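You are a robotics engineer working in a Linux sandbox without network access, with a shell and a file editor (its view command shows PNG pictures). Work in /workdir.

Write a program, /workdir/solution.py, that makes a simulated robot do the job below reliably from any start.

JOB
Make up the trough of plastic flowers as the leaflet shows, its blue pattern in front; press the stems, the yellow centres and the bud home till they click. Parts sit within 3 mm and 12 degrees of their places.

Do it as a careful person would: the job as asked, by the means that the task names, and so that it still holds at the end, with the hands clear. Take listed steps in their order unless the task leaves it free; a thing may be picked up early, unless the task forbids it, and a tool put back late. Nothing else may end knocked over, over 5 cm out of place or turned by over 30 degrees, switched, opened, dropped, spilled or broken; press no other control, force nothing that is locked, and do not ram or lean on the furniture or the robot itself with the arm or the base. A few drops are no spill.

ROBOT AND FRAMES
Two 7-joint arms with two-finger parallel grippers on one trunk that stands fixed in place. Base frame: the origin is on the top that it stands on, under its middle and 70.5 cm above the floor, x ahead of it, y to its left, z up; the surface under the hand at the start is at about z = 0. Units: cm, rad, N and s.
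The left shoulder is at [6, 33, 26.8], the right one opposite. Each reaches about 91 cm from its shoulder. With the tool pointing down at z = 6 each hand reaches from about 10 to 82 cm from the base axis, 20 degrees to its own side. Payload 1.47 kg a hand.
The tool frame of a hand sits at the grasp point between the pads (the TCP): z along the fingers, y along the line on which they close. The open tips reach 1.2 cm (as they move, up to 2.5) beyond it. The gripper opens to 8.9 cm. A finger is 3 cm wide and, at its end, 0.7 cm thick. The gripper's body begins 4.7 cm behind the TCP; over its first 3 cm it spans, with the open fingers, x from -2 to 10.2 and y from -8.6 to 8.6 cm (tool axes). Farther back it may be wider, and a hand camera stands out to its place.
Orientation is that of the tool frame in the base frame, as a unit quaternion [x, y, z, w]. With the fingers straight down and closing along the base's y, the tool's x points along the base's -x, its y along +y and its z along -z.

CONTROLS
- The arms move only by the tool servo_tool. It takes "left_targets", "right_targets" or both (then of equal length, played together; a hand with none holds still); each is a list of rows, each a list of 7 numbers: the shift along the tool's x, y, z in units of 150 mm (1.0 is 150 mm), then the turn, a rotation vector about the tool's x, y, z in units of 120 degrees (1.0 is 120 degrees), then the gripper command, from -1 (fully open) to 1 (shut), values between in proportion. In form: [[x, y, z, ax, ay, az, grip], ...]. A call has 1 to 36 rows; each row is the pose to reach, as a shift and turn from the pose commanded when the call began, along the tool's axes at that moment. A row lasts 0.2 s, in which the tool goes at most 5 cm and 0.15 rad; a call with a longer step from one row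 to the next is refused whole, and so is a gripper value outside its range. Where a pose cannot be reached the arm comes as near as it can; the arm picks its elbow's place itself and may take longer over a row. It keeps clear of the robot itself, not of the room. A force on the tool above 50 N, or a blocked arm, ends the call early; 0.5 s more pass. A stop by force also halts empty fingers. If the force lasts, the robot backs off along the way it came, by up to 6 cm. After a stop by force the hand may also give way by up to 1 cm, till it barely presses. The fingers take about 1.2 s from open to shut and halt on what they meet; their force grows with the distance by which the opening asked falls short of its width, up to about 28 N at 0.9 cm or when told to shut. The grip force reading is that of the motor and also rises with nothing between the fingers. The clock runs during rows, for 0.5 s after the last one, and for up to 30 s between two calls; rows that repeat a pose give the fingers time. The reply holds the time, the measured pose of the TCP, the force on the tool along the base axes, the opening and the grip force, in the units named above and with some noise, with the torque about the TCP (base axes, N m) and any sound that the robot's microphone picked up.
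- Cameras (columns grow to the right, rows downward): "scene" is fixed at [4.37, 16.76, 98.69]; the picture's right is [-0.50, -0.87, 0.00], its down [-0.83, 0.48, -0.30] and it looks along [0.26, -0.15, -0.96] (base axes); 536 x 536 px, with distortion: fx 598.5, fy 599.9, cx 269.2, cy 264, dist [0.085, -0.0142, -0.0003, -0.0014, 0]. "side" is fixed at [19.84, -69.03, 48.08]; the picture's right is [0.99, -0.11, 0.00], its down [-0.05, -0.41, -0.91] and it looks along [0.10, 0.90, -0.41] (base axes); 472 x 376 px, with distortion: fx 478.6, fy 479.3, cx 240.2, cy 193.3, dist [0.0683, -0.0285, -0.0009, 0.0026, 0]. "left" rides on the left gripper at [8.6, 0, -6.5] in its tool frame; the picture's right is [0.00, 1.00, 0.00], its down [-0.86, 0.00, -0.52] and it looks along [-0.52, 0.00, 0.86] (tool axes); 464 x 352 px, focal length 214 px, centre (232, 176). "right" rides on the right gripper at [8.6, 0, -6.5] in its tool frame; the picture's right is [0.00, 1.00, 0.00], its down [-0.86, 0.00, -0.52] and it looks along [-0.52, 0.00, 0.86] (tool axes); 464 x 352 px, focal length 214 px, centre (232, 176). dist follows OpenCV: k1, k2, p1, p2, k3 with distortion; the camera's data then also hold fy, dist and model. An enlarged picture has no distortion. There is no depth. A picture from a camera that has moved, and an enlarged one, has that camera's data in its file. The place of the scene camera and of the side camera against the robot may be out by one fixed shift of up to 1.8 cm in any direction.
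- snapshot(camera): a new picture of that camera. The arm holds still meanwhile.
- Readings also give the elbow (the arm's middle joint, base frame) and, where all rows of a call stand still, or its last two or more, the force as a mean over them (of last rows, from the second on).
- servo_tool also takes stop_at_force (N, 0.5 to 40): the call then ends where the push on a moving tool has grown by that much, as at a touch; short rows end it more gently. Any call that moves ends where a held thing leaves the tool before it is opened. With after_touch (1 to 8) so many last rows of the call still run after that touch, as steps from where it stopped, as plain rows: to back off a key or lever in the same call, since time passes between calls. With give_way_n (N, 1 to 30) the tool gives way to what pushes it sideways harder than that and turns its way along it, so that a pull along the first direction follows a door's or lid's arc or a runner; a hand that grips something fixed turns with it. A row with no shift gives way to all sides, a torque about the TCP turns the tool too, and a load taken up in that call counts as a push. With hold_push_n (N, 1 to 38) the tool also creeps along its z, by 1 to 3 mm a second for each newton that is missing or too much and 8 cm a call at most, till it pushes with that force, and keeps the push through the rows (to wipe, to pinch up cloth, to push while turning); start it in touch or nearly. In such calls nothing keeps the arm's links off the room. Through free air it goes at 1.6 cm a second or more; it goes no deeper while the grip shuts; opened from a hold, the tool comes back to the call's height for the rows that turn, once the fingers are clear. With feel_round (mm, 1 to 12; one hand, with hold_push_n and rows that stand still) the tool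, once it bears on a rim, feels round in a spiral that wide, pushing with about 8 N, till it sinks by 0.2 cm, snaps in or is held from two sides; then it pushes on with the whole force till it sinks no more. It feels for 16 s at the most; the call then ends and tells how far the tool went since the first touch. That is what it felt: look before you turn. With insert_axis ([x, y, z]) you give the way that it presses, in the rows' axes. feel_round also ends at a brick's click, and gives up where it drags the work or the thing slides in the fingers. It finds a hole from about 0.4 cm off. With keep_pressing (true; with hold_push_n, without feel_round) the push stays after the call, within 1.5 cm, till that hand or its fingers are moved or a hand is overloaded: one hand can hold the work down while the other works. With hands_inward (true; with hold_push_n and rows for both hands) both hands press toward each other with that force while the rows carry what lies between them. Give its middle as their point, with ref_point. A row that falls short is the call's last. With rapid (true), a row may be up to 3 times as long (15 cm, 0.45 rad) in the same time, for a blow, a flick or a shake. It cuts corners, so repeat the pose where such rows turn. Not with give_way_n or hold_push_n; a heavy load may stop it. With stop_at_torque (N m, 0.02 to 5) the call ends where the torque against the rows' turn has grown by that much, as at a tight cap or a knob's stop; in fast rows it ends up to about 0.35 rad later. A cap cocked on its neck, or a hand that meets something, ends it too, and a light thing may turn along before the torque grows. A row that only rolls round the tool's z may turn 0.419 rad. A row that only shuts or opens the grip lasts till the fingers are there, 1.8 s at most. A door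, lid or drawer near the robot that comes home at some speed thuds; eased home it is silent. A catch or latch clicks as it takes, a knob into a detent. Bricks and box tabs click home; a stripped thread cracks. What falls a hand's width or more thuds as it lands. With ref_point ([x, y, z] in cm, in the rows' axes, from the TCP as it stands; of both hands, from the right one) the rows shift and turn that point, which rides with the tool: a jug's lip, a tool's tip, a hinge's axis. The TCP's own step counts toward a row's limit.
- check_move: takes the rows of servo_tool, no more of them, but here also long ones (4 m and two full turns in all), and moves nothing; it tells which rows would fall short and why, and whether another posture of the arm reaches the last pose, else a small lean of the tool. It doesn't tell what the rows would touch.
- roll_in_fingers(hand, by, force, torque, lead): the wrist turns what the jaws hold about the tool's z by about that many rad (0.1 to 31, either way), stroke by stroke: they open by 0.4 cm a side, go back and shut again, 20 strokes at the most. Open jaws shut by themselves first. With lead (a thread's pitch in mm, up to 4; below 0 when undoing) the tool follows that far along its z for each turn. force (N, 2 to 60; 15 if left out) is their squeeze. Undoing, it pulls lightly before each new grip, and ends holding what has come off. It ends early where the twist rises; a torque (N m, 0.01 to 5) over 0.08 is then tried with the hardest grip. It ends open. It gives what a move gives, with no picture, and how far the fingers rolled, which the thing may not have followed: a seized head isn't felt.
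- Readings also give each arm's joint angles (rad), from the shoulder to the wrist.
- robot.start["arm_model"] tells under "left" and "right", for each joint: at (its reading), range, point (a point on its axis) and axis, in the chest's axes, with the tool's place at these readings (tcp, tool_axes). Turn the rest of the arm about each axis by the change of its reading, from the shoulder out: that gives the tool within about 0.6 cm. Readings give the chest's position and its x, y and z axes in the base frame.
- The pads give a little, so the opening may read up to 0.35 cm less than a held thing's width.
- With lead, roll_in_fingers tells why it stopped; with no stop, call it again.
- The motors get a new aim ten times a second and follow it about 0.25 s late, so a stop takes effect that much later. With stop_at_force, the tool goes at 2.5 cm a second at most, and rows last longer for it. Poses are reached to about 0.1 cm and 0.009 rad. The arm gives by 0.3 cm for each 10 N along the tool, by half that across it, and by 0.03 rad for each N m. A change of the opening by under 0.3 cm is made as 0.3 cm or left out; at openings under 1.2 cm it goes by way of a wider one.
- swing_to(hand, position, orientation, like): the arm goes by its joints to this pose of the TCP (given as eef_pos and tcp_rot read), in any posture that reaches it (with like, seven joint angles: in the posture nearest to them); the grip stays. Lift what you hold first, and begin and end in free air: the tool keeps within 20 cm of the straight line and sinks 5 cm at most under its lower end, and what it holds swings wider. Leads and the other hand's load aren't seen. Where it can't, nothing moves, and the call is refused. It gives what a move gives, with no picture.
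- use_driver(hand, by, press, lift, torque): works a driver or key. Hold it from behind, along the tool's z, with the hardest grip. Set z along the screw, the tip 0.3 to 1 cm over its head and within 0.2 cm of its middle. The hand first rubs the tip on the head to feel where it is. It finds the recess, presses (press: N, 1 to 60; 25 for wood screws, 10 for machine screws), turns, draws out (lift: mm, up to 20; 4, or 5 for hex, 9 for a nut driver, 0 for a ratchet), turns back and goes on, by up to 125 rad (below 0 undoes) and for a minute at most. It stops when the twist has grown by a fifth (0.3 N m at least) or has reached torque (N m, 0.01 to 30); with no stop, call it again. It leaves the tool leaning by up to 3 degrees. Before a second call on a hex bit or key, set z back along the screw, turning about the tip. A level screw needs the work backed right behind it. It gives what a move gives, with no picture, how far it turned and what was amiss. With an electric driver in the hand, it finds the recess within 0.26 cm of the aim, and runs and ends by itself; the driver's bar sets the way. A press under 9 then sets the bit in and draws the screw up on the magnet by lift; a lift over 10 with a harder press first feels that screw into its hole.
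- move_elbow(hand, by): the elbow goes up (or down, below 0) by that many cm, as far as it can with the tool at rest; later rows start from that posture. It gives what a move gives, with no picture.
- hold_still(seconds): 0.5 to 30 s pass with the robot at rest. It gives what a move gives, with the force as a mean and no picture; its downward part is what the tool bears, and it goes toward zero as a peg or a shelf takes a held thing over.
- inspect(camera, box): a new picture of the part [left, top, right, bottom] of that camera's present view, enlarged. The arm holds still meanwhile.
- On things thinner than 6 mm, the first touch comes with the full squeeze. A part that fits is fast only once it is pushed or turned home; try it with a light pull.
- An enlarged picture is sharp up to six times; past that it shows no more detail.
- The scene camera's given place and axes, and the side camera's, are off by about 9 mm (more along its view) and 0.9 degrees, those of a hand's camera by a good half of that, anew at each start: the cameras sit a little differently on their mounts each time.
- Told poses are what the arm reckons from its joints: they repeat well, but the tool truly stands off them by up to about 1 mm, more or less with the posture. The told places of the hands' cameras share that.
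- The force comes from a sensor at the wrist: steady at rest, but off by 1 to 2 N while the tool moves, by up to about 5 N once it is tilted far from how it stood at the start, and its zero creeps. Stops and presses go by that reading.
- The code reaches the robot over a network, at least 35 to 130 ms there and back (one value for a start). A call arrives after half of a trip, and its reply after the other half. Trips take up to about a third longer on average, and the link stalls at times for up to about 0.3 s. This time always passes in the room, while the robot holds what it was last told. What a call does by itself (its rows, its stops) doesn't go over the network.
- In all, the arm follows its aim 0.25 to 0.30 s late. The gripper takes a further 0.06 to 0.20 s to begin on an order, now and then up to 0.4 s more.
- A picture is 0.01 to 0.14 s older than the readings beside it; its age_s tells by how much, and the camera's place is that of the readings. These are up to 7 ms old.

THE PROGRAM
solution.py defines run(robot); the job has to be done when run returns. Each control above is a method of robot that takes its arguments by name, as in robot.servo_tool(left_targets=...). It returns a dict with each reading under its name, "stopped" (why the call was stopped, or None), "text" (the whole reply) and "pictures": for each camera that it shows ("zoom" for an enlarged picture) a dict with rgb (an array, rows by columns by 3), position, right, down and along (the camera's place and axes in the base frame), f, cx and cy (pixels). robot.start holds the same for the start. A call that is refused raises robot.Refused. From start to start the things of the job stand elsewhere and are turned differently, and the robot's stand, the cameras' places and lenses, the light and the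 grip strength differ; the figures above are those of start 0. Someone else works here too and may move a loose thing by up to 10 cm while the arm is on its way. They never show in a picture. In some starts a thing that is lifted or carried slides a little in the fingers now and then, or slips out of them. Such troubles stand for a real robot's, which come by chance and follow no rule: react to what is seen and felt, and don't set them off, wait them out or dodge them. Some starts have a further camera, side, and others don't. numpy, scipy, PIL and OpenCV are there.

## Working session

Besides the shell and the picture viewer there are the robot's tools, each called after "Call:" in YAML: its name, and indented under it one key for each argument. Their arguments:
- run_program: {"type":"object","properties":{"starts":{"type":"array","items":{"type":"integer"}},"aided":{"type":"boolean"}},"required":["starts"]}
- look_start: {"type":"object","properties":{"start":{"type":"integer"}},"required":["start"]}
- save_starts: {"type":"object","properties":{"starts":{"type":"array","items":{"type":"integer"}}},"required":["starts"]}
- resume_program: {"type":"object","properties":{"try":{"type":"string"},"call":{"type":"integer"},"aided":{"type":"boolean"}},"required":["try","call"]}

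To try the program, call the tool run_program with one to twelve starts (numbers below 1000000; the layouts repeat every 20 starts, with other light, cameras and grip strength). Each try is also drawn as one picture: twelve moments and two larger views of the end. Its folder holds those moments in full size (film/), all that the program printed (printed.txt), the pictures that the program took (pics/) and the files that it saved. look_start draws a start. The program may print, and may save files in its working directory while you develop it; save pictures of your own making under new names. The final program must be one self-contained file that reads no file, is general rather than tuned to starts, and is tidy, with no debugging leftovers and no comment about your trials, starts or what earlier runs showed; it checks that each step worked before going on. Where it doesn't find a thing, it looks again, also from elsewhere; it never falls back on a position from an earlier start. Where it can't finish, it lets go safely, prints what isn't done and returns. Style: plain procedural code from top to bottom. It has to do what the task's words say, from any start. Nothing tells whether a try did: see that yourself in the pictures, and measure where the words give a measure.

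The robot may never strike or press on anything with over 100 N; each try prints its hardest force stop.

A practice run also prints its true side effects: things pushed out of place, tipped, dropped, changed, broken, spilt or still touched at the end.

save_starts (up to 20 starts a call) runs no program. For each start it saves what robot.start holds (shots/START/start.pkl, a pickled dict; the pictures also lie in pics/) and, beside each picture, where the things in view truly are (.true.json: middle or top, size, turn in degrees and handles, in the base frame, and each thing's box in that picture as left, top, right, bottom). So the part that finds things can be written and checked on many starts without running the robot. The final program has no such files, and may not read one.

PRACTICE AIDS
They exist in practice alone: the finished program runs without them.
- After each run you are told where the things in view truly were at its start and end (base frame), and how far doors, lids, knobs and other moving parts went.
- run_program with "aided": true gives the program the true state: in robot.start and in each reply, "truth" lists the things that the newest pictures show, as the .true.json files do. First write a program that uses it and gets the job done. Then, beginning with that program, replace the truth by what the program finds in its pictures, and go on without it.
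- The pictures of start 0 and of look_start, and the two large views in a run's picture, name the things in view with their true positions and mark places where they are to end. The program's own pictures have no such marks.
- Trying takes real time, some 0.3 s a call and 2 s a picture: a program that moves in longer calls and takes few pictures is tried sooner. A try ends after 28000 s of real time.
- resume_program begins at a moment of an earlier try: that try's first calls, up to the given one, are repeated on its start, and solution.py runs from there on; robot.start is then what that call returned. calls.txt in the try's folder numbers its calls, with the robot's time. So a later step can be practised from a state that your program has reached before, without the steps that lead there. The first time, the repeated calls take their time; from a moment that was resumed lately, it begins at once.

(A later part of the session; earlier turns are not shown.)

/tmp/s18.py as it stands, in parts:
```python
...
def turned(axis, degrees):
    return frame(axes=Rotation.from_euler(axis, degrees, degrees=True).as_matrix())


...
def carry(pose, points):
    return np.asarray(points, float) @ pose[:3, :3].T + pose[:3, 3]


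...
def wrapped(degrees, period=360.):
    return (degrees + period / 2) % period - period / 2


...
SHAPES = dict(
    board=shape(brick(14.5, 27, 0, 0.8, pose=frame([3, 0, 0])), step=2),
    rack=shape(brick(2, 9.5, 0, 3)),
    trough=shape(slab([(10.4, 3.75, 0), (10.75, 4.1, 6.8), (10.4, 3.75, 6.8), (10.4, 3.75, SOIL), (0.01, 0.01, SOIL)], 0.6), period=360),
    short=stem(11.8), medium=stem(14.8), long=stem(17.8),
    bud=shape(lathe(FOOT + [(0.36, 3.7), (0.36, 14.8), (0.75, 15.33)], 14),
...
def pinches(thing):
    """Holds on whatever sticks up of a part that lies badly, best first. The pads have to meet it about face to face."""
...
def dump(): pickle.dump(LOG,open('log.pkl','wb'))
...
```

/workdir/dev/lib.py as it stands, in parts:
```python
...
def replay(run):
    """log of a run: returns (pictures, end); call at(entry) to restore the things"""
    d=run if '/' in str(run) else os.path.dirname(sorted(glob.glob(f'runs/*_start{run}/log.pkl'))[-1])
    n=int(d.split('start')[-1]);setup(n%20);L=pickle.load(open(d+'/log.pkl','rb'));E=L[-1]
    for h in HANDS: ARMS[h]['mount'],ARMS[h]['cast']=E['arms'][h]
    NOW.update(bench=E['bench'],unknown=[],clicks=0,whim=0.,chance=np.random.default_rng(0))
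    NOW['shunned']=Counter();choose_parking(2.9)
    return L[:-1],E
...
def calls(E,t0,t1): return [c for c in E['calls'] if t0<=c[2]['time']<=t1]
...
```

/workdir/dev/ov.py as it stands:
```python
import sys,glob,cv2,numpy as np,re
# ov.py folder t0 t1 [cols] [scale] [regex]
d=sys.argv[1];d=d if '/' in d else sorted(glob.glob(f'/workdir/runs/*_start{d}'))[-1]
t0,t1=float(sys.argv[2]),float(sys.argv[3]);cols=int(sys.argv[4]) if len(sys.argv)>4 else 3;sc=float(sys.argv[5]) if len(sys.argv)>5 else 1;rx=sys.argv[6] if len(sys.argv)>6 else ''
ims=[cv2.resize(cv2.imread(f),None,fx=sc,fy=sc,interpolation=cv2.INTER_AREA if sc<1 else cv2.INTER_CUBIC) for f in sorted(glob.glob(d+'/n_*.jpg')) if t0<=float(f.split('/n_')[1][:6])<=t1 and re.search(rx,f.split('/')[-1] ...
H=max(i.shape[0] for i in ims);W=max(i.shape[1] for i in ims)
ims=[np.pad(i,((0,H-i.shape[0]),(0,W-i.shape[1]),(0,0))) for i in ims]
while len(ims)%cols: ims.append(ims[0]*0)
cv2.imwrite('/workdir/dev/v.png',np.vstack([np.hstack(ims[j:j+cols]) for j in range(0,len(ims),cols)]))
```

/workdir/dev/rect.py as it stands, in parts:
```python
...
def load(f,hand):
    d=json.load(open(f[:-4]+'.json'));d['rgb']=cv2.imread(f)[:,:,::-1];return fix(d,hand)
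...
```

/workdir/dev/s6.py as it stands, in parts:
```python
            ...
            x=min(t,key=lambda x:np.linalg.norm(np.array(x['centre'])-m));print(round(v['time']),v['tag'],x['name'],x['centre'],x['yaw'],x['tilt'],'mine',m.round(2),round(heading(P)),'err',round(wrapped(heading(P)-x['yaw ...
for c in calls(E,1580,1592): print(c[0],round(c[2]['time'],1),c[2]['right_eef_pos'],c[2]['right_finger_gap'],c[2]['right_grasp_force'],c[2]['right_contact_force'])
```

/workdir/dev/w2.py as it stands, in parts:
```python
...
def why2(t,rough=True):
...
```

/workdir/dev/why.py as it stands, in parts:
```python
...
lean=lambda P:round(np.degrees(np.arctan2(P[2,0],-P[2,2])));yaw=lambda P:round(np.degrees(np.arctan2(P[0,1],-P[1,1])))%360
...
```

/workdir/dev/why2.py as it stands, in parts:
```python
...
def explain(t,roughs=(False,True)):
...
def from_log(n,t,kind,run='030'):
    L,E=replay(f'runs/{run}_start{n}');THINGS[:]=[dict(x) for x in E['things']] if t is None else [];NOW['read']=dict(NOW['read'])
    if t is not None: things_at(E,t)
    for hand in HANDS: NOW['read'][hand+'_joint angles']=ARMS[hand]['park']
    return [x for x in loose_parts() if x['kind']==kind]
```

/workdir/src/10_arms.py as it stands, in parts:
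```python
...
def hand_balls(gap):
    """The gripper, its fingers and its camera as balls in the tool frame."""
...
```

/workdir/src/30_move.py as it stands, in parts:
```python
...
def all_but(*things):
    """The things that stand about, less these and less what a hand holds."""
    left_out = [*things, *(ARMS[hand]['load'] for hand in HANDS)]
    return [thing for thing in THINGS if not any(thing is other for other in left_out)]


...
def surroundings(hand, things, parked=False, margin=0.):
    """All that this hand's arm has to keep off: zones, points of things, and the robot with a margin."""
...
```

View /workdir/dev/v.png

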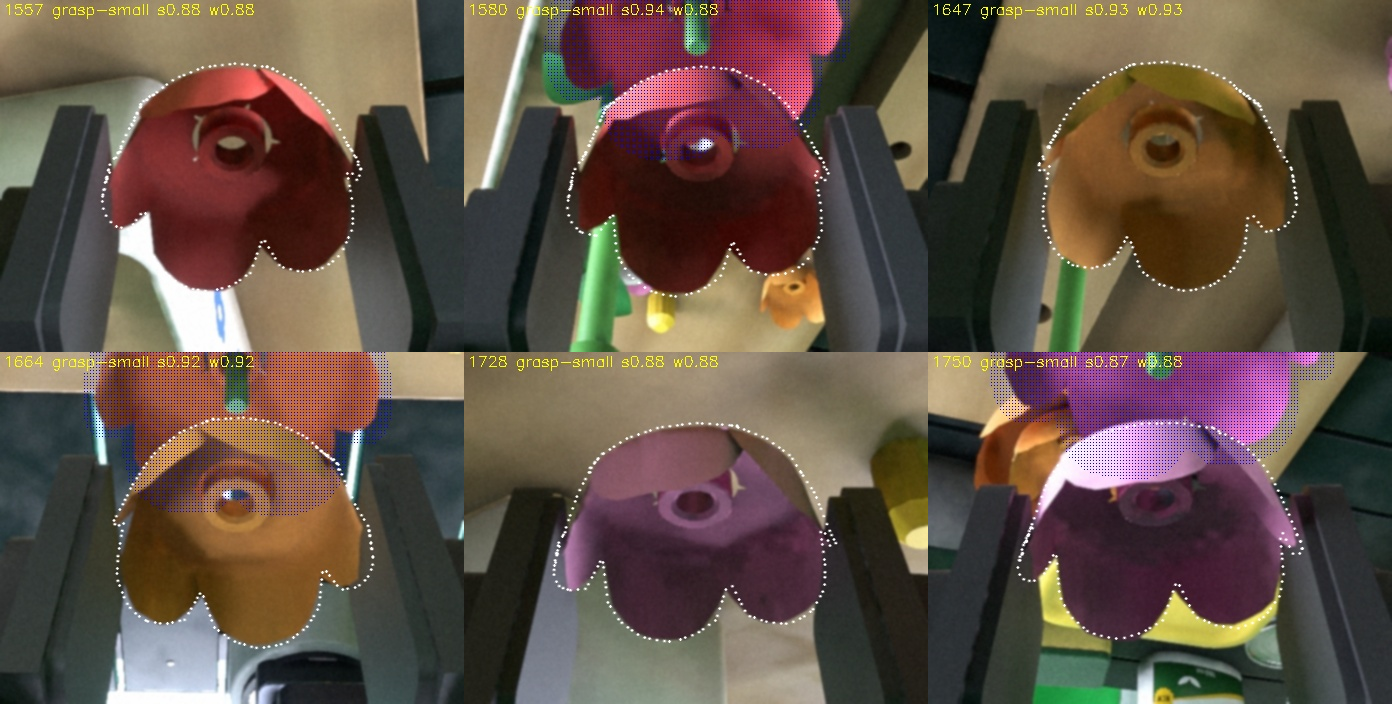

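```bash
cd /workdir; export OMP_NUM_THREADS=1 OPENBLAS_NUM_THREADS=1; cat > dev/s7.py <<'E'
exec(open('/workdir/dev/lib.py').read())
R=[]
for d in sorted(glob.glob('runs/03[034]_start*')):
    try: L=pickle.load(open(d+'/log.pkl','rb'))
    except Exception: continue
    E=L[-1]
    for v in E['views']:
        if v['tag'].startswith('grasp') and float(v['tag'].split(' s')[1][:4])>0.75:
            k=v['tag'][6:].split()[0];r=L[v['n']-1];h=r['hand'];y=v['pose'][1,:3]
            if k in('small','large','calyx') and abs(y[2])<0.12:
                R.append((k,int(d.split('start')[1]),round(v['time']),np.degrees(np.arctan2(y[1],y[0]))%(SHAPES[k]['period']/(2 if k!='large' else 1)),r['read'][h+'_finger_gap'],r['read'][h+'_grasp_force'],v['pose'][2,3]))
pickle.dump(R,open('/tmp/R.pkl','wb'))
for k in('small','large','calyx'):
    P=36 if k!='large' else 60;B={}
    for r in R:
        if r[0]==k: B.setdefault(int(round(wrapped(r[3],P)/2)*2),[]).append(r)
    print(k)
    for b in sorted(B): print('  ',b,len(B[b]),np.percentile([r[4] for r in B[b]],[0,50,100]).round(2),np.percentile([r[5] for r in B[b]],[0,50,100]).round(0),sorted({r[1] for r in B[b]})[:6] if len(B[b])<8 else '')
    c=SHAPES[k]['cloud'];print([(a,round(np.ptp(carry(turned('z',-a),c)[:,0]),2)) for a in range(-18,19,3)])
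E
python dev/s7.py
```

```text
small
   0 105 [3.88 3.94 3.97] [11. 15. 19.] 
   2 59 [3.88 3.92 3.97] [11. 15. 18.] 
   4 4 [3.88 3.92 3.97] [12. 14. 15.] [61, 65, 84, 110]
   6 4 [3.88 3.88 3.92] [12. 15. 16.] [61, 62, 84, 87]
   8 2 [3.92 3.92 3.92] [10. 11. 12.] [101, 107]
   10 4 [3.87 3.88 3.88] [10. 14. 16.] [61, 76, 87, 111]
   12 2 [3.81 3.82 3.84] [12. 12. 13.] [62, 72]
   14 2 [3.78 3.81 3.84] [11. 11. 11.] [87, 111]
   16 1 [3.78 3.78 3.78] [11. 11. 11.] [111]
[(-18, np.float64(4.07)), (-15, np.float64(4.07)), (-12, np.float64(4.06)), (-9, np.float64(4.05)), (-6, np.float64(4.03)), (-3, np.float64(4.01)), (0, np.float64(3.98)), (3, np.float64(4.0)), (6, np.float64(4.02)), (9, np.float64(4.04)), (12, np.float64(4.04)), (15, np.float64(4.05)), (18, np.float64(4.07))]
large
   -30 75 [5.51 5.57 5.76] [ 8. 12. 18.] 
   -28 18 [5.48 5.56 5.68] [10. 12. 18.] 
   -26 4 [5.44 5.46 5.52] [10. 10. 12.] [62, 76]
   0 14 [5.64 5.72 5.81] [ 5.  7. 10.] 
   2 5 [5.68 5.76 5.81] [6. 8. 9.] [60, 103, 104]
   6 1 [5.6 5.6 5.6] [4. 4. 4.] [84]
   26 1 [5.68 5.68 5.68] [14. 14. 14.] [76]
   28 10 [5.52 5.52 5.58] [10. 12. 14.] 
   30 62 [5.47 5.57 5.77] [ 8. 11. 17.] 
[(-18, np.float64(5.88)), (-15, np.float64(5.88)), (-12, np.float64(5.93)), (-9, np.float64(5.96)), (-6, np.float64(5.98)), (-3, np.float64(5.99)), (0, np.float64(6.0)), (3, np.float64(5.99)), (6, np.float64(5.98)), (9, np.float64(5.96)), (12, np.float64(5.93)), (15, np.float64(5.9)), (18, np.float64(5.88))]
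calyx
   -14 1 [2.88 2.88 2.88] [14. 14. 14.] [111]
   -12 1 [3.08 3.08 3.08] [18. 18. 18.] [65]
   -10 1 [2.9 2.9 2.9] [28. 28. 28.] [101]
   -6 1 [3.08 3.08 3.08] [18. 18. 18.] [67]
   -2 21 [2.9  2.92 3.08] [17. 27. 28.] 
   0 113 [2.87 3.04 3.08] [ 2. 18. 28.] 
   2 37 [2.84 2.89 3.07] [ 4. 16. 27.] 
   4 2 [2.88 2.96 3.05] [16. 17. 18.] [62, 67]
   8 1 [3.08 3.08 3.08] [18. 18. 18.] [89]
   10 1 [2.9 2.9 2.9] [15. 15. 15.] [101]
   12 3 [3.08 3.08 3.08] [18. 18. 18.] [69, 75, 89]
[(-18, np.float64(3.37)), (-15, np.float64(3.35)), (-12, np.float64(3.34)), (-9, np.float64(3.32)), (-6, np.float64(3.3)), (-3, np.float64(3.29)), (0, np.float64(3.28)), (3, np.float64(3.32)), (6, np.float64(3.36)), (9, np.float64(3.38)), (12, np.float64(3.4)), (15, np.float64(3.42)), (18, np.float64(3.43))]
```

```bash
cd /workdir; export OMP_NUM_THREADS=1 OPENBLAS_NUM_THREADS=1; cat > dev/s8.py <<'E'
exec(open('/workdir/dev/why2.py').read())
t=[x for x in from_log(110,1765,'calyx','034')][0];explain(t)
print(len(list(pinches(t))))
t=[x for x in from_log(109,1205,'calyx','034')][0];explain(t)
print(len(list(pinches(t))))
E
time python dev/s8.py; grep "GRIP calyx" runs/034_start104/notes.txt runs/033_start89/notes.txt runs/033_start84/notes.txt | cut -c1-150; cat src/10_arms.py | sed -n 1,75p
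```

```text
-- calyx green [24.774 13.818  1.362] T 179 axis [-0.    -0.019 -1.   ] bench [30.429 13.099]
 rough False 0 stances
   left {} []
   right {} []
 rough True 0 stances
   left {} []
   right {} []
702
-- calyx green [40.303  2.233  1.388] T 0 axis [0.002 0.    1.   ] bench [30.375  8.131]
 rough False 0 stances
   left {} []
   right {} []
 rough True 4 stances
   left {'no way out': 3, 'things/L5': 1} [(0.2, 'things/L5', 0.0, 14.0)]
   right {'no way out': 3, 'things/L5': 1} [(0.2, 'things/L5', 0.0, 14.0)]
1212
runs/034_start104/notes.txt:209 GRIP calyx green right c37 lean -4 yaw 4 w2.45 gap 2.32 F18.3 [ 0.  -0.4 -0.1] off [-0.01 -0.02  0.05] stage
runs/034_start104/notes.txt:1574 GRIP calyx green left c5 lean -15 yaw 289 w3.35 gap 2.88 F15.0 [-0.2  0.4  0.5] off [-0.   -0.07  0.01] seat
runs/034_start104/notes.txt:1640 GRIP calyx green left c3 lean 0 yaw 237 w3.35 gap 3.08 F17.8 [0.4 0.7 0.8] off [ 0.04 -0.03 -0.01] seat
runs/034_start104/notes.txt:1705 GRIP calyx green left c6 lean 0 yaw 250 w3.35 gap 2.96 F17.9 [0.2 0.6 0.8] off [ 0.01  0.04 -0.02] seat
runs/033_start89/notes.txt:151 GRIP calyx green left c25 lean 8 yaw 16 w3.44 gap 3.08 F17.9 [-0.2  0.   0.8] off [ 0.01 -0.01 -0.02] stage
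runs/033_start89/notes.txt:1107 GRIP calyx green left c3 lean 0 yaw 336 w3.35 gap 3.04 F18.1 [-0.3  0.5  1.2] off [0.05 0.01 0.06] seat
runs/033_start89/notes.txt:1196 GRIP calyx green right c3 lean 0 yaw 73 w3.35 gap 2.92 F18.0 [0.  0.5 0.2] off [ 0.03  0.01 -0.04] seat
runs/033_start89/notes.txt:1273 GRIP calyx green right c15 lean 2 yaw 31 w3.32 gap 3.08 F17.7 [-0.3  0.5  0.2] off [-0.02  0.08  0.03] seat
runs/033_start84/notes.txt:1311 GRIP calyx green left c7 lean -15 yaw 289 w3.35 gap 2.88 F14.8 [ 0.2 -0.1  0.2] off [-0.04  0.02 -0.  ] seat
runs/033_start84/notes.txt:1392 GRIP calyx green left c7 lean 0 yaw 322 w3.35 gap 3.04 F17.9 [0.2 0.  0.1] off [ 0.03 -0.01  0.  ] seat

# ---------------------------------------------------------------- the arms

UPPER_ARM = np.array([5.25, 0, 29.3])
FOREARM = np.array([-7.75, 0, 34.25])
WRIST = np.array([-7.6, 0, 24.68])
HINGES = (2, 1, 2, 1, 2, 1, 2)
WIDEST = 8.9
# Within these joint angles the elbow is up and the wrist is not flipped.
NATURAL = np.array([[-2.3, 2.3], [-1.5, 1.8], [-1.2, 1.2], [0.5, 3.1], [-1.7, 1.7], [-0.3, 2.9], [-3.0, 3.0]])


def about_z(angle):
    c, s, o = np.cos(angle), np.sin(angle), np.zeros(len(angle))
    return np.stack([c, -s, o, s, c, o, o, o, o + 1], -1).reshape(-1, 3, 3)


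def about_y(angle):
    c, s, o = np.cos(angle), np.sin(angle), np.zeros(len(angle))
    return np.stack([c, o, s, o, o + 1, o, -s, o, c], -1).reshape(-1, 3, 3)


def read_arms(start):
    for hand in HANDS:
        model = start['arm_model'][hand]
        back, signs = np.eye(3), []
        for axis, at, k in zip(model['axis'], model['at'], HINGES):
            signs.append(np.sign((back @ axis)[k]))
            back = back @ Rotation.from_rotvec(-at * unit(np.array(axis))).as_matrix()
        ARMS[hand] = dict(
            signs=np.array(signs), range=np.array(model['range']),
            shoulder=np.array(model['point'][0]) + start['chest position'],
            roll=np.radians(heading(back @ np.array(model['tool_axes']).T)),
            gap=start[hand + '_finger_gap'], load=None, mount=np.eye(4))


def links(hand, joints):
    """Origins and axes of the seven links, for each row of joint angles."""
    arm = ARMS[hand]
    t = np.atleast_2d(joints) * arm['signs']
    axes = [about_z(t[:, 0])]
    for k in range(1, 6):
        axes.append(axes[-1] @ (about_y if k % 2 else about_z)(t[:, k]))
    axes.append(axes[-1] @ about_z(t[:, 6] + arm['roll']))
    shoulder = np.tile(arm['shoulder'], (len(t), 1))
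    elbow = shoulder + axes[2] @ UPPER_ARM
    wrist = elbow + axes[3] @ FOREARM
    origins = [shoulder, shoulder, elbow, elbow, wrist, wrist, wrist + axes[5] @ WRIST]
    return np.stack(origins, 1), np.stack(axes, 1)


def tool_at(hand, joints):
    origins, axes = links(hand, joints)
    return frame(origins[0, 6], axes[0, 6])


def spare(joints, limits):
    """How far each joint is from the nearer of its limits."""
    return np.minimum(joints - limits[:, 0], limits[:, 1] - joints)


def postures(hand, pose, count=240):
    """Joint angles that give this tool pose, sampled along the last joint."""
    arm = ARMS[hand]
    t7 = np.linspace(-3.0, 3.0, count)
    sixth = pose[:3, :3] @ about_z(-t7 - arm['roll'])
    line = pose[:3, 3] - sixth @ WRIST - arm['shoulder']
    span = np.linalg.norm(line, axis=1)
    a, b = np.linalg.norm(UPPER_ARM), np.linalg.norm(FOREARM)
    bend = (span ** 2 - a ** 2 - b ** 2) / (2 * a * b)
    t4 = np.arctan2(*UPPER_ARM[::2]) - np.arctan2(*FOREARM[::2]) + np.arccos(np.clip(bend, -1, 1))
    chord = UPPER_ARM + about_y(t4) @ FOREARM
    slant = np.arctan2(chord[:, 0], chord[:, 2])
    aim = about_z(np.arctan2(line[:, 1], line[:, 0])) @ about_y(np.arccos(line[:, 2] / span))
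    y = np.einsum('nji,nj->ni', aim, sixth[:, :, 1])
real	0m17.795s
user	0m17.747s
sys	0m0.044s
```

```bash
cd /workdir; export OMP_NUM_THREADS=1 OPENBLAS_NUM_THREADS=1; sed -n 100,162p src/10_arms.py; cat > dev/s8.py <<'E'
exec(open('/workdir/dev/why2.py').read())
t=[x for x in from_log(110,1765,'calyx','034')][0]
_h=holds
P=list(pinches(t))
holds=lambda k,r:P
explain(t,(True,))
ar=surroundings('left',all_but(t),parked=True);out=[]
for h in P:
    T=t['pose']@inv(h['grasp']);b=hand_balls(round(h['open'],1));p=carry(T,b[:,:3]);g=ar['things'].query(p)[0]-b[:,3];z=p[:,2]-b[:,3]-0.8
    out.append((round(min(g.min(),z.min()),2),round(g.min(),2),round(z.min(),2),lean(T),yaw(T),round(h['width'],2),b[g.argmin()].round(1),p[g.argmin()].round(1)))
for o in sorted(out,key=lambda o:-o[0])[:12]: print(o)
E
time python dev/s8.py
```

```text
    return np.linalg.svd(leverage(*links(hand, joints)), compute_uv=False)[:, -1]


def led(hand, joints, poses):
    """The postures that the arm takes up, from each of these, as its tool is led through poses close together.

    It turns its joints as little as it can.
    """
    joints, found = np.atleast_2d(joints), []
    for pose in poses:
        for _ in range(2):
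            origins, axes = links(hand, joints)
            miss = np.c_[(pose[:3, 3] - origins[:, 6]) / 30, np.cross(axes[:, 6], pose[:3, :3], axisa=1, axisb=0).sum(1) / 2]
            lever = leverage(origins, axes)
            pull = np.linalg.solve(lever @ lever.transpose(0, 2, 1) + 1e-4 * np.eye(6), miss[..., None])
            joints = joints + (lever * pull).sum(1) * ARMS[hand]['signs']
        found.append(joints)
    return np.array(found)


def tip_reach(gap):
    """How far the finger tips stand beyond the tool point at this opening."""
    return np.sqrt(5.5 ** 2 - (gap / 2 - 0.9) ** 2) - 3.0


def chain(points, radius):
    """Balls (x, y, z, r) along a broken line."""
    balls = [[*points[0], radius]]
        count = int(np.ceil(np.linalg.norm(np.subtract(b, a)) / radius))
        balls += [[*p, radius] for p in np.linspace(a, b, count + 1)[1:]]
    return balls


ARM_HULL = [
    (1, chain([(0, 0, 0), (0, -8, 0), (0, -8, 9), (0, 0, 13), (0, 0, 20)], 5.5)),
    (2, chain([(-5.25, 0, -9), (-3, -5, -4), (0, -6, 0)], 5.5)),
    (3, chain([(0, 6, 0), (-7.75, 3, 3), (-7.75, 0, 16)], 6.0)),
    (4, chain([(0, 0, -18), (0, 8, -9), (0, 8, 0), (0, -2, 0)], 4.8)),
    (5, chain([(0, 0, 0), (-7.6, 0, 0)], 5.3) + chain([(-7.6, 0, 4), (-7.6, 0, 9)], 4.6))]
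ARM_LINK = np.array([k for k, balls in ARM_HULL for _ in balls])
ARM_BALLS = np.array([ball for _, balls in ARM_HULL for ball in balls], float)


@lru_cache(maxsize=200)
def hand_balls(gap):
    """The gripper, its fingers and its camera as balls in the tool frame."""
    tip, y = tip_reach(gap), gap / 2
    half = chain([(x, y + 0.35, tip - z) for x, z in ((-1.15, 3.7), (-1.15, 0.36), (1.15, 0.36), (1.15, 3.7))], 0.36)
    half += chain([(0, y + 0.7, tip - 1.3), (0, y + 0.7, tip - 3.7)], 0.7)
    for x in (-0.6, 0.6):
        half += chain([(x, y + 1.3, tip - 4.9), (x, y + 2.8, tip - 6.0), (x / 3, 4.1 + 0.36 * gap, tip - 7.0)], 1.3)
        half += [[x, 1.1, -6.7, 2.2], [x, 3.3, -6.7, 2.2]]
    half += [[0, 0.7, -9.5, 3.4], [0, 2.2, -9.5, 3.4], [0, 1.5, -13, 4.0]]
    middle = [[-4.2, 0, -9, 2.3], [-4.2, 0, -11.3, 2.3], [2.2, 0, -5.3, 0.9], [4.5, 0, -9, 1.5], [8.9, 0, -7.0, 2.3], [6.2, 0, -10.2, 1.4]]
    return np.vstack([half, np.array(half) * [1, -1, 1, 1], middle])


def arm_points(hand, joints):
    origins, axes = links(hand, joints)
    centres = ARM_BALLS[:, :3] * [1, 1 if hand == 'left' else -1, 1]
    return origins[:, ARM_LINK] + np.einsum('nkij,kj->nki', axes[:, ARM_LINK], centres)

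-- calyx green [24.774 13.818  1.362] T 179 axis [-0.    -0.019 -1.   ] bench [30.429 13.099]
 rough True 0 stances
   left {} []
   right {} []
(np.float64(-0.0), np.float64(0.15), np.float64(-0.0), -20, 180, np.float64(3.45), array([-1.2, -2.5,  2. ,  0.4]), array([26.2, 11.3,  1.9]))
(np.float64(-0.14), np.float64(0.32), np.float64(-0.14), 40, 30, np.float64(2.43), array([1.2, 2. , 2.1, 0.4]), array([26. , 12.1,  2.5]))
(np.float64(-0.14), np.float64(0.32), np.float64(-0.14), -40, 210, np.float64(2.43), array([-1.2, -2. ,  2.1,  0.4]), array([26. , 12.1,  2.5]))
(np.float64(-0.14), np.float64(0.04), np.float64(-0.14), -40, 225, np.float64(2.43), array([-0.6, -4.4, -3.5,  1.3]), array([25.1,  8. ,  6.5]))
(np.float64(-0.14), np.float64(0.04), np.float64(-0.14), 40, 45, np.float64(2.43), array([ 0.6,  4.4, -3.5,  1.3]), array([25.1,  8. ,  6.5]))
(np.float64(-0.14), np.float64(0.41), np.float64(-0.14), 40, 330, np.float64(2.42), array([ 1.2, -2. ,  2.1,  0.4]), array([25.9, 15.4,  2.5]))
(np.float64(-0.14), np.float64(0.41), np.float64(-0.14), -40, 150, np.float64(2.42), array([-1.2,  2. ,  2.1,  0.4]), array([25.9, 15.4,  2.5]))
(np.float64(-0.18), np.float64(0.54), np.float64(-0.18), 40, 0, np.float64(3.45), array([1.2, 2.5, 2. , 0.4]), array([25.8, 11.3,  2.5]))
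(np.float64(-0.21), np.float64(-0.21), np.float64(0.03), 0, 15, np.float64(3.4), array([ 0.6,  4.9, -3.6,  1.3]), array([25.4,  9. ,  6.8]))
(np.float64(-0.21), np.float64(0.54), np.float64(-0.21), -40, 180, np.float64(3.45), array([-1.2, -2.5,  2. ,  0.4]), array([25.8, 11.3,  2.5]))
(np.float64(-0.21), np.float64(-0.02), np.float64(-0.21), 40, 15, np.float64(3.4), array([1.2, 2.4, 2. , 0.4]), array([26.3, 11.8,  2.4]))
(np.float64(-0.23), np.float64(-0.02), np.float64(-0.23), -40, 195, np.float64(3.4), array([-1.2, -2.4,  2. ,  0.4]), array([26.3, 11.8,  2.4]))
real	0m3.369s
user	0m3.291s
sys	0m0.064s
```

```bash
cd /workdir; f(){ echo "== $1"; grep -v "head pan" runs/034_start$1/notes.txt | awk -v a=$2 -v b=$3 '$1>=a && $1<=b' | cut -c1-175; }; grep -H "TROUBLE\|REFUSED\|SWING\|CHECK" runs/034_start1{01,05,06,08,11}/notes.txt | cut -c15-130; grep -v "head pan" runs/034_start111/notes.txt | grep -B12 -A45 -m1 "TROUBLE" | cut -c1-175
```

```text
101/notes.txt:1993 TROUBLE no hold for the centre could be settled on
105/notes.txt:436 TROUBLE no hold for the centre could be settled on
105/notes.txt:910 TROUBLE the short does not go on
105/notes.txt:1261 TROUBLE the green leaf is not where it was
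105/notes.txt:1498 TROUBLE the leaf cannot be brought to its place in this hold
105/notes.txt:1498 TROUBLE the leaf cannot be brought to its place in this hold
105/notes.txt:1707 TROUBLE the green leaf does not sit as it should
106/notes.txt:687 TROUBLE the green leaf is not in the fingers
106/notes.txt:2246 TROUBLE the fingers met something on their way to the centre
108/notes.txt:764 TROUBLE the leaf does not go on
108/notes.txt:1446 CHECK right hand would fall short: row 1, 2 (row 1: the arm would meet the other arm; short by 3.
108/notes.txt:1458 CHECK right hand would fall short: row 2 (row 2: the arm would meet the other arm; short by 16.7 
111/notes.txt:586 TROUBLE the green leaf is not in the fingers
111/notes.txt:587 TROUBLE the right arm was stopped on its way
111/notes.txt:901 TROUBLE the leaf does not go on
111/notes.txt:914 TROUBLE the leaf has turned in the fingers
111/notes.txt:970 TROUBLE the leaf cannot be brought to its place in this hold
111/notes.txt:1060 TROUBLE the leaf cannot be brought to its place in this hold
111/notes.txt:1905 TROUBLE the pink large is not in the fingers as it should be
111/notes.txt:1918 TROUBLE the pink large is not in the fingers as it should be
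506 grasp-long s1.00 w1.00 [ 0.09 -0.01 13.96] d [ 0.02 -0.04  0.01] r [0. 0. 0.] gap 0.83
520 holes-trough s0.92 [30.54  8.08  4.11] d [ 0.07  0.08 -0.09] r [ 0.  0. -0.] 
521 grasp-long s1.00 w1.00 [ 0.04 -0.02 14.  ] d [-0.05 -0.01  0.04] r [ 0. -0.  0.] gap 0.83
524 ring [-0.02 -0.06  0.  ]
524 grasp-long s1.00 w1.00 [ 0.03 -0.02 14.04] d [-0.01 -0.    0.03] r [ 0. -0.  0.] gap 0.83
529 grasp-long s0.96 w0.96 [ 0.09 -0.01 14.02] d [ 0.06  0.02 -0.02] r [-0.  0.  1.] gap 0.83
537 thread (0, 0) left 0.09 entry 2.50 lean 0 yaw 272 off [-0.04  0.03] [ 0.   0.4 -0.9]
552 touch 0.13 [0.  0.  0.2]
558 ['heard: snap']
558 push 6 True [-1.2 -2.  22.2] [-0.03  0.05 -0.17]
575 examine-leaf s1.04 [41.41 31.16  1.66] d [ 0.06 -0.11 -0.02] r [ 0. -0.  1.] T0
583 GRIP leaf green right c6 lean -15 yaw 270 w2.05 gap 1.76 F9.7 [-0.1  0.3 -0.4] off [0.01 0.03 0.03] seat
586 TROUBLE the green leaf is not in the fingers
587 TEXT stopped in row 1 (right hand): the held thing left the tool; the commanded pose is now the measured one ['stopped in row 1 (right hand): the held thing left the tool;
587 TROUBLE the right arm was stopped on its way
663 trough [30.49  8.08  0.8 ] -90.00000000000001 34.256507873535156 [30.52  8.02  0.8 ]
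663 gone small red 0.0
663 found [('leaf', 'green', array([41.75, 31.05,  1.86]), 78), ('small', 'red', array([22.09, 12.21,  1.73]), 0)] []
718 examine-leaf s1.01 [33.54 30.54  1.66] d [ 0.08 -0.08 -0.02] r [0. 0. 0.] T0
720 MOVED? green 0.41 [27.04 31.29  1.71] []
730 GRIP leaf green right c11 lean 0 yaw 270 w2.05 gap 1.73 F8.8 [ 0.1  0.4 -0.5] off [0.03 0.04 0.08] seat
734 grasp-leaf s1.00 w1.00 [ 0.07 -0.02  3.08] d [ 0.   -0.01  0.05] r [-0.  0. -0.] gap 1.73
763 pin-short s1.00 [30.52 15.49 16.25] d [-0.02 -0.03 -0.05] r [-0. -0.  0.] 
764 grasp-leaf s0.99 w1.00 [ 0.07 -0.02  3.07] d [-0.    0.   -0.01] r [ 0. -0. -0.] gap 1.73
774 thread (0, 0) left 3.35 entry 7.19 lean 0 yaw 149 off [-0.03 -0.  ] [ 0.1  0.5 -0.5]
782 thread (1, 0) left 0.06 entry 7.19 lean 0 yaw 149 off [-0.06 -0.01] [ 0.   1.  -0.7]
796 examine-leaf s0.99 [30.54 15.47  9.33] d [ 0.02 -0.02 -0.1 ] r [ 0. -0. -3.] T0
796 SEAT leaf 0 [ 0.03 -0.   -0.1 ] T0 spin -3 False
817 examine-leaf s0.94 [24.51 30.55  1.67] d [ 0.03 -0.07 -0.01] r [ 0.  0. -0.] T0
818 MOVED? green 0.63 [19.26 30.8   1.71] []
826 GRIP leaf green right c13 lean -15 yaw 270 w2.05 gap 1.76 F8.8 [ 0.   0.6 -0.5] off [ 0.07 -0.07  0.02] seat
829 grasp-leaf s0.99 w0.99 [ 0.25 -0.02  3.07] d [-0.    0.01 -0.  ] r [-0. -0. -0.] gap 1.76
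845 pin-medium s1.00 [30.56  0.46 19.25] d [ 0.06 -0.06 -0.05] r [-0. -0. -0.] 
846 grasp-leaf s0.99 w0.99 [ 0.26 -0.01  3.08] d [0.   0.01 0.01] r [-0.  0.  0.] gap 1.76
856 thread (0, 0) left 3.70 entry 7.44 lean -15 yaw 150 off [0.   0.03] [ 0.   0.6 -0.7]
860 thread (1, 0) left 3.66 entry 7.44 lean -15 yaw 150 off [0.   0.03] [-0.5  0.5 -0.2]
865 thread (-1, 0) left 3.50 entry 7.44 lean -15 yaw 150 off [0.01 0.02] [-1.7  0.7 -0.4]
869 thread (0, 1) left 3.58 entry 7.44 lean -15 yaw 150 off [0.05 0.03] [-0.2  0.5 -0.8]
874 thread (0, -1) left 3.53 entry 7.44 lean -15 yaw 150 off [-0.02  0.02] [-0.1  0.3 -0.4]
878 thread (1, 1) left 3.56 entry 7.44 lean -15 yaw 150 off [-0.01  0.  ] [-0.8  1.3 -0.5]
883 thread (-1, -1) left 3.45 entry 7.44 lean -15 yaw 150 off [ 0.01 -0.01] [ 0.   0.3 -0.6]
887 thread (1, -1) left 3.54 entry 7.44 lean -15 yaw 150 off [-0.02  0.  ] [ 0.   0.4 -0.1]
892 thread (-1, 1) left 3.40 entry 7.44 lean -15 yaw 150 off [0.03 0.04] [ 0.3  0.5 -0.7]
896 thread (2, 0) left 3.54 entry 7.44 lean -15 yaw 150 off [-0.02  0.04] [-0.3  0.2  0.1]
900 thread (-2, 0) left 3.37 entry 7.44 lean -15 yaw 150 off [ 0.03 -0.01] [ 0.1 -0.3  0.1]
901 TROUBLE the leaf does not go on
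912 pin-medium s1.00 [30.56  0.48 19.25] d [ 0.    0.01 -0.05] r [-0. -0.  0.] 
914 grasp-leaf s0.49 w0.49 [ 0.23 -0.06  2.99] d [-0.03 -0.04 -0.09] r [-1. -0. -3.] gap 1.95
914 grasp-leaf s0.99 w0.99 [ 0.03 -0.01  2.73] d [-0.23  0.   -0.35] r [  0. -12.   0.] gap 1.95
914 TROUBLE the leaf has turned in the fingers
970 trough [30.49  8.08  0.8 ] -90.00000000000001 30.301485061645508 [30.52  8.02  0.8 ]
970 found [] []
970 TROUBLE the leaf cannot be brought to its place in this hold
1060 trough [30.49  8.08  0.8 ] -90.00000000000001 29.647064208984375 [30.52  8.02  0.8 ]
1060 found [] []
1060 TROUBLE the leaf cannot be brought to its place in this hold
1162 trough [30.49  8.08  0.8 ] -90.00000000000001 31.74932289123535 [30.52  8.02  0.8 ]
1162 found [] []
```

```bash
cd /workdir; export OMP_NUM_THREADS=1 OPENBLAS_NUM_THREADS=1; f(){ echo "== $1"; grep -v "head pan" runs/034_start$1/notes.txt | awk -v a=$2 -v b=$3 '$1>=a && $1<=b' | cut -c1-160; }; f 108 690 800; f 111 1880 2080;  python - <<'E'
import glob,re
for d in sorted(glob.glob('runs/03[34]_*')):
    g=None
    for l in open(d+'/notes.txt'):
        if ' GRIP ' in l: g=l.split() if 'GRIP leaf' in l else None
        m=re.search(r'thread \(0, 0\) left (\S+) entry (\S+) lean (\S+)',l)
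        if m and g: print(d[-3:],g[10],g[12],g[13],'L',m[3],'left',m[1],'/',m[2],end=' | ')
E
```

```text
== 108
710 pin-long s1.00 [30.47 12.98 22.23] d [ 0.01  0.04 -0.07] r [ 0.  0. -0.] 
711 grasp-leaf s0.98 w0.99 [-0.64  0.1   3.31] d [ 0.01 -0.01 -0.01] r [ 0. -0. -0.] gap 1.95
720 thread (0, 0) left 8.04 entry 12.09 lean 30 yaw 334 off [-0.03  0.09] [-0.1 -0.6  0.6]
724 thread (1, 0) left 7.98 entry 12.09 lean 30 yaw 334 off [-0.04  0.01] [-0.2 -0.3  0.2]
728 thread (-1, 0) left 8.09 entry 12.09 lean 30 yaw 334 off [-0.01  0.04] [-1.2 -0.4  0.4]
732 thread (0, 1) left 8.00 entry 12.09 lean 30 yaw 334 off [0.01 0.05] [-0.1 -0.4  0.5]
737 thread (0, -1) left 7.95 entry 12.09 lean 30 yaw 334 off [0.03 0.  ] [-0.1 -0.1  0. ]
741 thread (1, 1) left 7.93 entry 12.09 lean 30 yaw 334 off [ 0.   -0.04] [ 0.3 -0.7  0.5]
745 thread (-1, -1) left 7.92 entry 12.09 lean 30 yaw 334 off [-0.05  0.08] [-1.3 -0.3  0.2]
751 thread (1, -1) left 7.13 entry 12.09 lean 30 yaw 334 off [0.01 0.  ] [ 0.1 -0.6  0.6]
754 thread (-1, 1) left 7.60 entry 12.09 lean 30 yaw 334 off [-0.14  0.02] [-2.2 -3.1  1.1]
759 thread (2, 0) left 7.22 entry 12.09 lean 30 yaw 334 off [ 0.04 -0.02] [ 0.4 -2.1  0.3]
764 thread (-2, 0) left 7.20 entry 12.09 lean 30 yaw 334 off [-0.09  0.09] [-2.5 -2.3 -0.1]
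764 TROUBLE the leaf does not go on
776 pin-long s1.00 [30.58 13.01 22.22] d [ 0.11  0.03 -0.08] r [-0.  0. -0.] 
777 grasp-leaf s0.98 w0.98 [-0.57 -0.03  3.18] d [ 0.07 -0.13 -0.14] r [ 1.  0. -3.] gap 2.16
790 thread (0, 0) left 0.04 entry 11.54 lean 30 yaw 331 off [-0.03  0.01] [ 1.8 -1.6  0.7]
== 111
1882 GRIP large pink left c1 lean 0 yaw 272 w5.72 gap 5.57 F12.9 [ 0.5 -0.1  4.1] off [ 0.05 -0.07  0.02] seat
1886 grasp-large s0.91 w0.94 [-0.06 -0.    3.17] d [-0.   -0.    0.11] r [ 0. -0.  2.] gap 5.57
1904 pin-long s0.89 [30.53  8.04 22.24] d [ 0.03  0.02 -0.06] r [-0.  0.  0.] 
1905 grasp-large s0.35 w0.35 [-0.06  0.01  2.85] d [ 0.    0.01 -0.32] r [-0.  0. -3.] gap 5.41
1905 grasp-large s0.63 w0.63 [-0.34  0.01  2.86] d [-0.27  0.01 -0.32] r [ 1. -6. -7.] gap 5.41
1905 TROUBLE the pink large is not in the fingers as it should be
1917 pin-long s0.90 [30.52  8.05 22.25] d [-0.02  0.01 -0.05] r [-0.  0.  0.] 
1918 grasp-large s0.36 w0.36 [-0.06  0.    2.85] d [ 0.    0.01 -0.32] r [-0.  0. -3.] gap 5.41
1918 grasp-large s0.68 w0.68 [ 1.4  -0.22  3.63] d [ 1.46 -0.22  0.46] r [ 1. 48.  3.] gap 5.41
1918 TROUBLE the pink large is not in the fingers as it should be
2001 trough [30.49  8.08  0.8 ] -90.00000000000001 22.007911682128906 [30.52  8.02  0.8 ]
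2001 found [] []
2023 down [ 24.53 -13.93   0.81] lean 0 yaw 301 [ 1.3 -0.6  1.4]
2036 examine-large s0.94 [ 24.15 -14.23   1.91] d [-0.39 -0.3  -0.04] r [-0. -0.  4.] T0
2044 GRIP large pink left c4 lean 0 yaw 304 w5.72 gap 5.57 F12.4 [ 0.8 -0.5  1.6] off [ 0.05 -0.04  0.06] seat
2047 grasp-large s0.92 w0.92 [-0.07  0.01  3.22] d [-0.    0.01  0.12] r [-0. -0.  0.] gap 5.57
2062 pin-long s0.79 [30.5   8.03 22.27] d [-0.02 -0.03 -0.03] r [ 0. -0.  0.] 
2064 grasp-large s0.89 w0.89 [-0.07  0.01  3.2 ] d [ 0.    0.   -0.02] r [ 0. -0.  0.] gap 5.57
2072 thread (0, 0) left 0.00 entry 2.49 lean 0 yaw 270 off [-0.   -0.01] [ 1.2 -0.3  2. ]
t72 w2.05 1.76 F8.8 L -14 left 4.03 / 7.74 | t72 w2.29 1.93 F4.3 L -15 left 4.05 / 7.99 | t72 w1.58 1.29 F8.5 L 30 left 9.51 / 13.19 | t73 w2.05 1.76 F8.6 L -15 left 0.00 / 7.74 | t73 w1.58 1.32 F7.9 L 30 left -0.01 / 10.74 | t73 w2.29 1.96 F4.8 L 15 left 4.23 / 12.64 | t74 w2.29 1.95 F5.9 L -15 left -0.01 / 7.74 | t74 w1.58 1.33 F8.6 L 30 left 6.94 / 10.74 | t74 w1.58 1.68 F15.7 L -30 left 0.00 / 10.99 | t75 w2.05 1.8 F8.5 L -15 left 3.88 / 7.74 | t75 w1.58 1.32 F10.1 L 30 left 6.94 / 10.74 | t75 w1.58 1.32 F11.1 L 30 left 1.34 / 13.19 | t76 w2.05 1.8 F8.7 L -15 left 3.88 / 7.74 | t76 w1.58 1.32 F9.8 L 30 left 6.91 / 10.74 | t76 w1.58 1.32 F8.2 L 30 left 9.45 / 13.19 | t77 w2.05 1.84 F6.7 L -15 left 3.82 / 7.74 | t77 w2.17 1.87 F6.5 L 30 left 2.25 / 10.74 | t77 w1.58 1.31 F7.8 L 30 left 9.39 / 13.19 | t84 w1.58 1.32 F7.6 L -30 left -0.02 / 7.74 | t84 w2.05 1.72 F7.8 L 0 left -0.05 / 7.44 | t84 w1.58 1.32 F9.6 L -30 left 6.68 / 10.44 | t87 w2.05 1.75 F7.4 L 15 left 2.70 / 7.74 | t87 w2.29 1.94 F5.0 L -15 left 2.77 / 7.99 | t87 w2.05 1.67 F7.3 L 0 left -0.04 / 7.44 | t87 w2.29 1.94 F4.4 L 15 left 9.86 / 13.74 | t87 w1.58 1.29 F8.4 L 30 left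 9.48 / 13.19 | t89 w2.05 1.76 F9.4 L -15 left 1.70 / 7.74 | t89 w2.05 1.72 F6.9 L 0 left 0.01 / 7.44 | t89 w1.58 1.29 F11.8 L 30 left 4.61 / 13.19 | 101 w2.05 1.75 F6.6 L 0 left 0.01 / 7.19 | 101 w2.05 1.75 F8.4 L -14 left 0.03 / 7.44 | 101 w1.58 1.33 F7.7 L -30 left 6.72 / 10.44 | 102 w2.05 1.84 F7.0 L 0 left 0.04 / 6.64 | 102 w1.58 1.32 F7.5 L -30 left 7.07 / 10.74 | 103 w2.29 1.96 F5.4 L -15 left -0.00 / 7.74 | 103 w1.58 1.37 F8.5 L 30 left -0.06 / 7.99 | 103 w1.58 1.37 F7.7 L -31 left 6.77 / 10.44 | 104 w1.58 1.32 F8.5 L 30 left 3.93 / 7.74 | 104 w2.05 1.72 F7.6 L 0 left -0.01 / 7.44 | 104 w1.58 1.32 F8.0 L -30 left 6.71 / 10.44 | 105 w2.05 1.76 F7.1 L -15 left -0.00 / 7.74 | 105 w2.05 1.76 F6.9 L 0 left 0.06 / 7.44 | 105 w1.58 1.3 F9.5 L -30 left 6.63 / 10.44 | 105 w1.58 1.33 F8.5 L -34 left 7.19 / 10.99 | 106 w2.05 1.75 F9.7 L 0 left -0.01 / 7.19 | 106 w1.58 1.33 F10.9 L -30 left 7.01 / 10.74 | 106 w1.58 1.33 F10.3 L -30 left -0.01 / 10.44 | 107 w2.05 1.75 F6.3 L 0 left -0.05 / 7.19 | 107 w2.29 1.99 F4.1 L 15 left -0.03 / 7.44 | 107 w2.17 1.93 F6.0 L 30 left -0.04 / 11.54 | 108 w2.05 1.85 F7.2 L -15 left -0.03 / 7.74 | 108 w1.58 1.35 F8.4 L 30 left -0.01 / 7.99 | 108 w2.17 1.95 F7.4 L 30 left 8.04 / 12.09 | 108 w2.17 1.95 F7.4 L 30 left 0.04 / 11.54 | 109 w2.05 1.82 F8.6 L -15 left 0.03 / 7.74 | 109 w2.05 1.75 F8.6 L 0 left 0.02 / 7.44 | 109 w1.58 1.32 F11.0 L 45 left 7.78 / 11.54 | 110 w2.05 1.73 F7.2 L 0 left -0.02 / 7.19 | 110 w2.05 1.73 F7.6 L -15 left 0.06 / 7.44 | 110 w1.58 1.32 F10.6 L -30 left 0.05 / 10.99 | 110 w2.17 1.88 F7.1 L 30 left 5.80 / 10.99 | 111 w2.05 1.73 F8.8 L 0 left 3.35 / 7.19 | 111 w2.05 1.76 F8.8 L -15 left 3.70 / 7.44 | 111 w2.05 1.76 F8.7 L 0 left 4.05 / 7.99 | 111 w1.58 1.31 F9.7 L -30 left 6.76 / 10.44 | 
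```

```bash
cd /workdir; python - <<'E'
import glob,re
for d in sorted(glob.glob('runs/034_*')):
    g=None
    for l in open(d+'/notes.txt'):
        if ' GRIP ' in l:
            g=l.split() if 'GRIP leaf' in l else None;s=[]
        m=re.search(r'thread \((.*)\) left (\S+) entry (\S+) lean (\S+)',l)
        if m and g: s.append(m[2]);e=m[3]
        if g and 'SEAT leaf' in l and s: print(d[-3:],g[10],g[12],g[13],'entry',e,' '.join(s),l.split()[-3:-1]);s=[]
E
export OMP_NUM_THREADS=1; cat > dev/s9.py <<'E'
exec(open('/workdir/dev/lib.py').read())
L,E=replay('runs/034_start111')
for c in calls(E,846,868): print(c[0],round(c[2]['time'],1),c[2]['right_eef_pos'],c[2]['right_finger_gap'],c[2]['right_grasp_force'],c[2]['right_contact_force'],c[2]['stopped'])
E
python dev/s9.py | cut -c1-220; grep -n "^ *[0-9]* 84[4-9]\|^ *[0-9]* 85[0-6]" runs/034_start111/calls.txt;  python dev/ov.py runs/034_start111 845 1920 3 1 '(0846|0914|1886|1905).*grasp'
```

```text
101 w2.05 1.75 F6.6 entry 7.19 0.01 ['spin', '-1']
101 w2.05 1.75 F8.4 entry 7.44 0.03 ['spin', '-1']
101 w1.58 1.33 F7.7 entry 10.44 6.72 0.02 ['spin', '0']
102 w2.05 1.84 F7.0 entry 6.64 0.04 ['spin', '-1']
102 w1.58 1.32 F7.5 entry 10.74 7.07 7.15 0.01 ['spin', '-0']
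103 w2.29 1.96 F5.4 entry 7.74 -0.00 ['spin', '0']
103 w1.58 1.37 F8.5 entry 7.99 -0.06 ['spin', '0']
103 w1.58 1.37 F7.7 entry 10.44 6.77 0.04 ['spin', '2']
104 w1.58 1.32 F8.5 entry 7.74 3.93 -0.03 ['spin', '0']
104 w2.05 1.72 F7.6 entry 7.44 -0.01 ['spin', '-6']
104 w1.58 1.32 F8.0 entry 10.44 6.71 0.03 ['spin', '-0']
105 w2.05 1.76 F7.1 entry 7.74 -0.00 ['spin', '-0']
105 w2.05 1.76 F6.9 entry 7.44 0.06 ['spin', '0']
105 w1.58 1.3 F9.5 entry 10.44 6.63 0.08 ['spin', '14']
105 w1.58 1.33 F8.5 entry 10.99 7.19 0.01 ['spin', '-1']
106 w2.05 1.75 F9.7 entry 7.19 -0.01 ['spin', '0']
106 w1.58 1.33 F10.9 entry 10.74 7.01 1.20 0.02 ['spin', '0']
106 w1.58 1.33 F10.3 entry 10.44 -0.01 ['spin', '1']
107 w2.05 1.75 F6.3 entry 7.19 -0.05 ['spin', '-1']
107 w2.29 1.99 F4.1 entry 7.44 -0.03 ['spin', '-0']
107 w2.17 1.93 F6.0 entry 11.54 -0.04 ['spin', '-3']
108 w2.05 1.85 F7.2 entry 7.74 -0.03 ['spin', '0']
108 w1.58 1.35 F8.4 entry 7.99 -0.01 ['spin', '0']
108 w2.17 1.95 F7.4 entry 11.54 8.04 7.98 8.09 8.00 7.95 7.93 7.92 7.13 7.60 7.22 7.20 0.04 ['spin', '1']
109 w2.05 1.82 F8.6 entry 7.74 0.03 ['spin', '-0']
109 w2.05 1.75 F8.6 entry 7.44 0.02 ['spin', '4']
109 w1.58 1.32 F11.0 entry 11.54 7.78 0.05 ['spin', '-9']
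110 w2.05 1.73 F7.2 entry 7.19 -0.02 ['spin', '-0']
110 w2.05 1.73 F7.6 entry 7.44 0.06 ['spin', '3']
110 w1.58 1.32 F10.6 entry 10.99 0.05 ['spin', '12']
110 w2.17 1.88 F7.1 entry 10.99 5.80 6.26 0.03 ['spin', '-6']
111 w2.05 1.73 F8.8 entry 7.19 3.35 0.06 ['spin', '-3']
111 w2.05 1.76 F8.7 entry 7.99 4.05 -0.06 ['spin', '-6']
111 w1.58 1.31 F9.7 entry 10.44 6.76 6.83 -0.04 ['spin', '-0']
servo_tool 846.9 [30.16, 0.75, 24.93] 1.76 8.8 [0.0, 0.4, -0.7] None
servo_tool 849.0 [30.07, 0.81, 22.84] 1.76 9.0 [-0.1, 0.2, -0.5] None
servo_tool 852.5 [30.08, 0.78, 21.53] 1.76 8.9 [0.0, 0.7, -0.8] None
servo_tool 855.9 [30.1, 0.8, 18.6] 1.73 8.4 [0.0, 0.6, -0.7] stopped in row 14 (right hand): the force on the tool changed by as much as was asked; the commanded pose now lies on the row's line, as far along as the tool 
servo_tool 856.8 [30.08, 0.78, 19.11] 1.73 8.4 [-0.1, 0.5, -0.8] None
servo_tool 858.1 [30.15, 0.71, 19.1] 1.73 8.0 [-1.7, 2.1, -1.3] None
servo_tool 860.3 [30.16, 0.77, 18.56] 1.73 8.5 [-0.5, 0.5, -0.2] stopped in row 8 (right hand): the force on the tool changed by as much as was asked; the commanded pose now lies on the row's line, as far along as the to
servo_tool 861.2 [30.15, 0.72, 19.06] 1.73 8.3 [-0.1, 0.5, -0.7] None
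servo_tool 862.4 [30.04, 0.87, 19.06] 1.73 8.3 [-0.2, 0.3, -0.8] None
servo_tool 865.1 [30.05, 0.83, 18.4] 1.66 5.3 [-1.7, 0.7, -0.4] stopped in row 10 (right hand): the force on the tool changed by as much as was asked; the commanded pose now lies on the row's line, as far along as the to
servo_tool 866.0 [30.07, 0.8, 18.83] 1.73 6.3 [0.0, 0.6, -1.0] None
servo_tool 867.2 [30.07, 0.7, 18.94] 1.73 6.3 [0.1, 0.5, -0.8] None
515:515 844.7 s servo_tool
516:516 845.9 s hold_still
517:517 846.0 s inspect
518:518 846.9 s servo_tool
519:519 849.0 s servo_tool
520:520 852.5 s servo_tool
521:521 855.9 s servo_tool
522:522 856.8 s servo_tool
```

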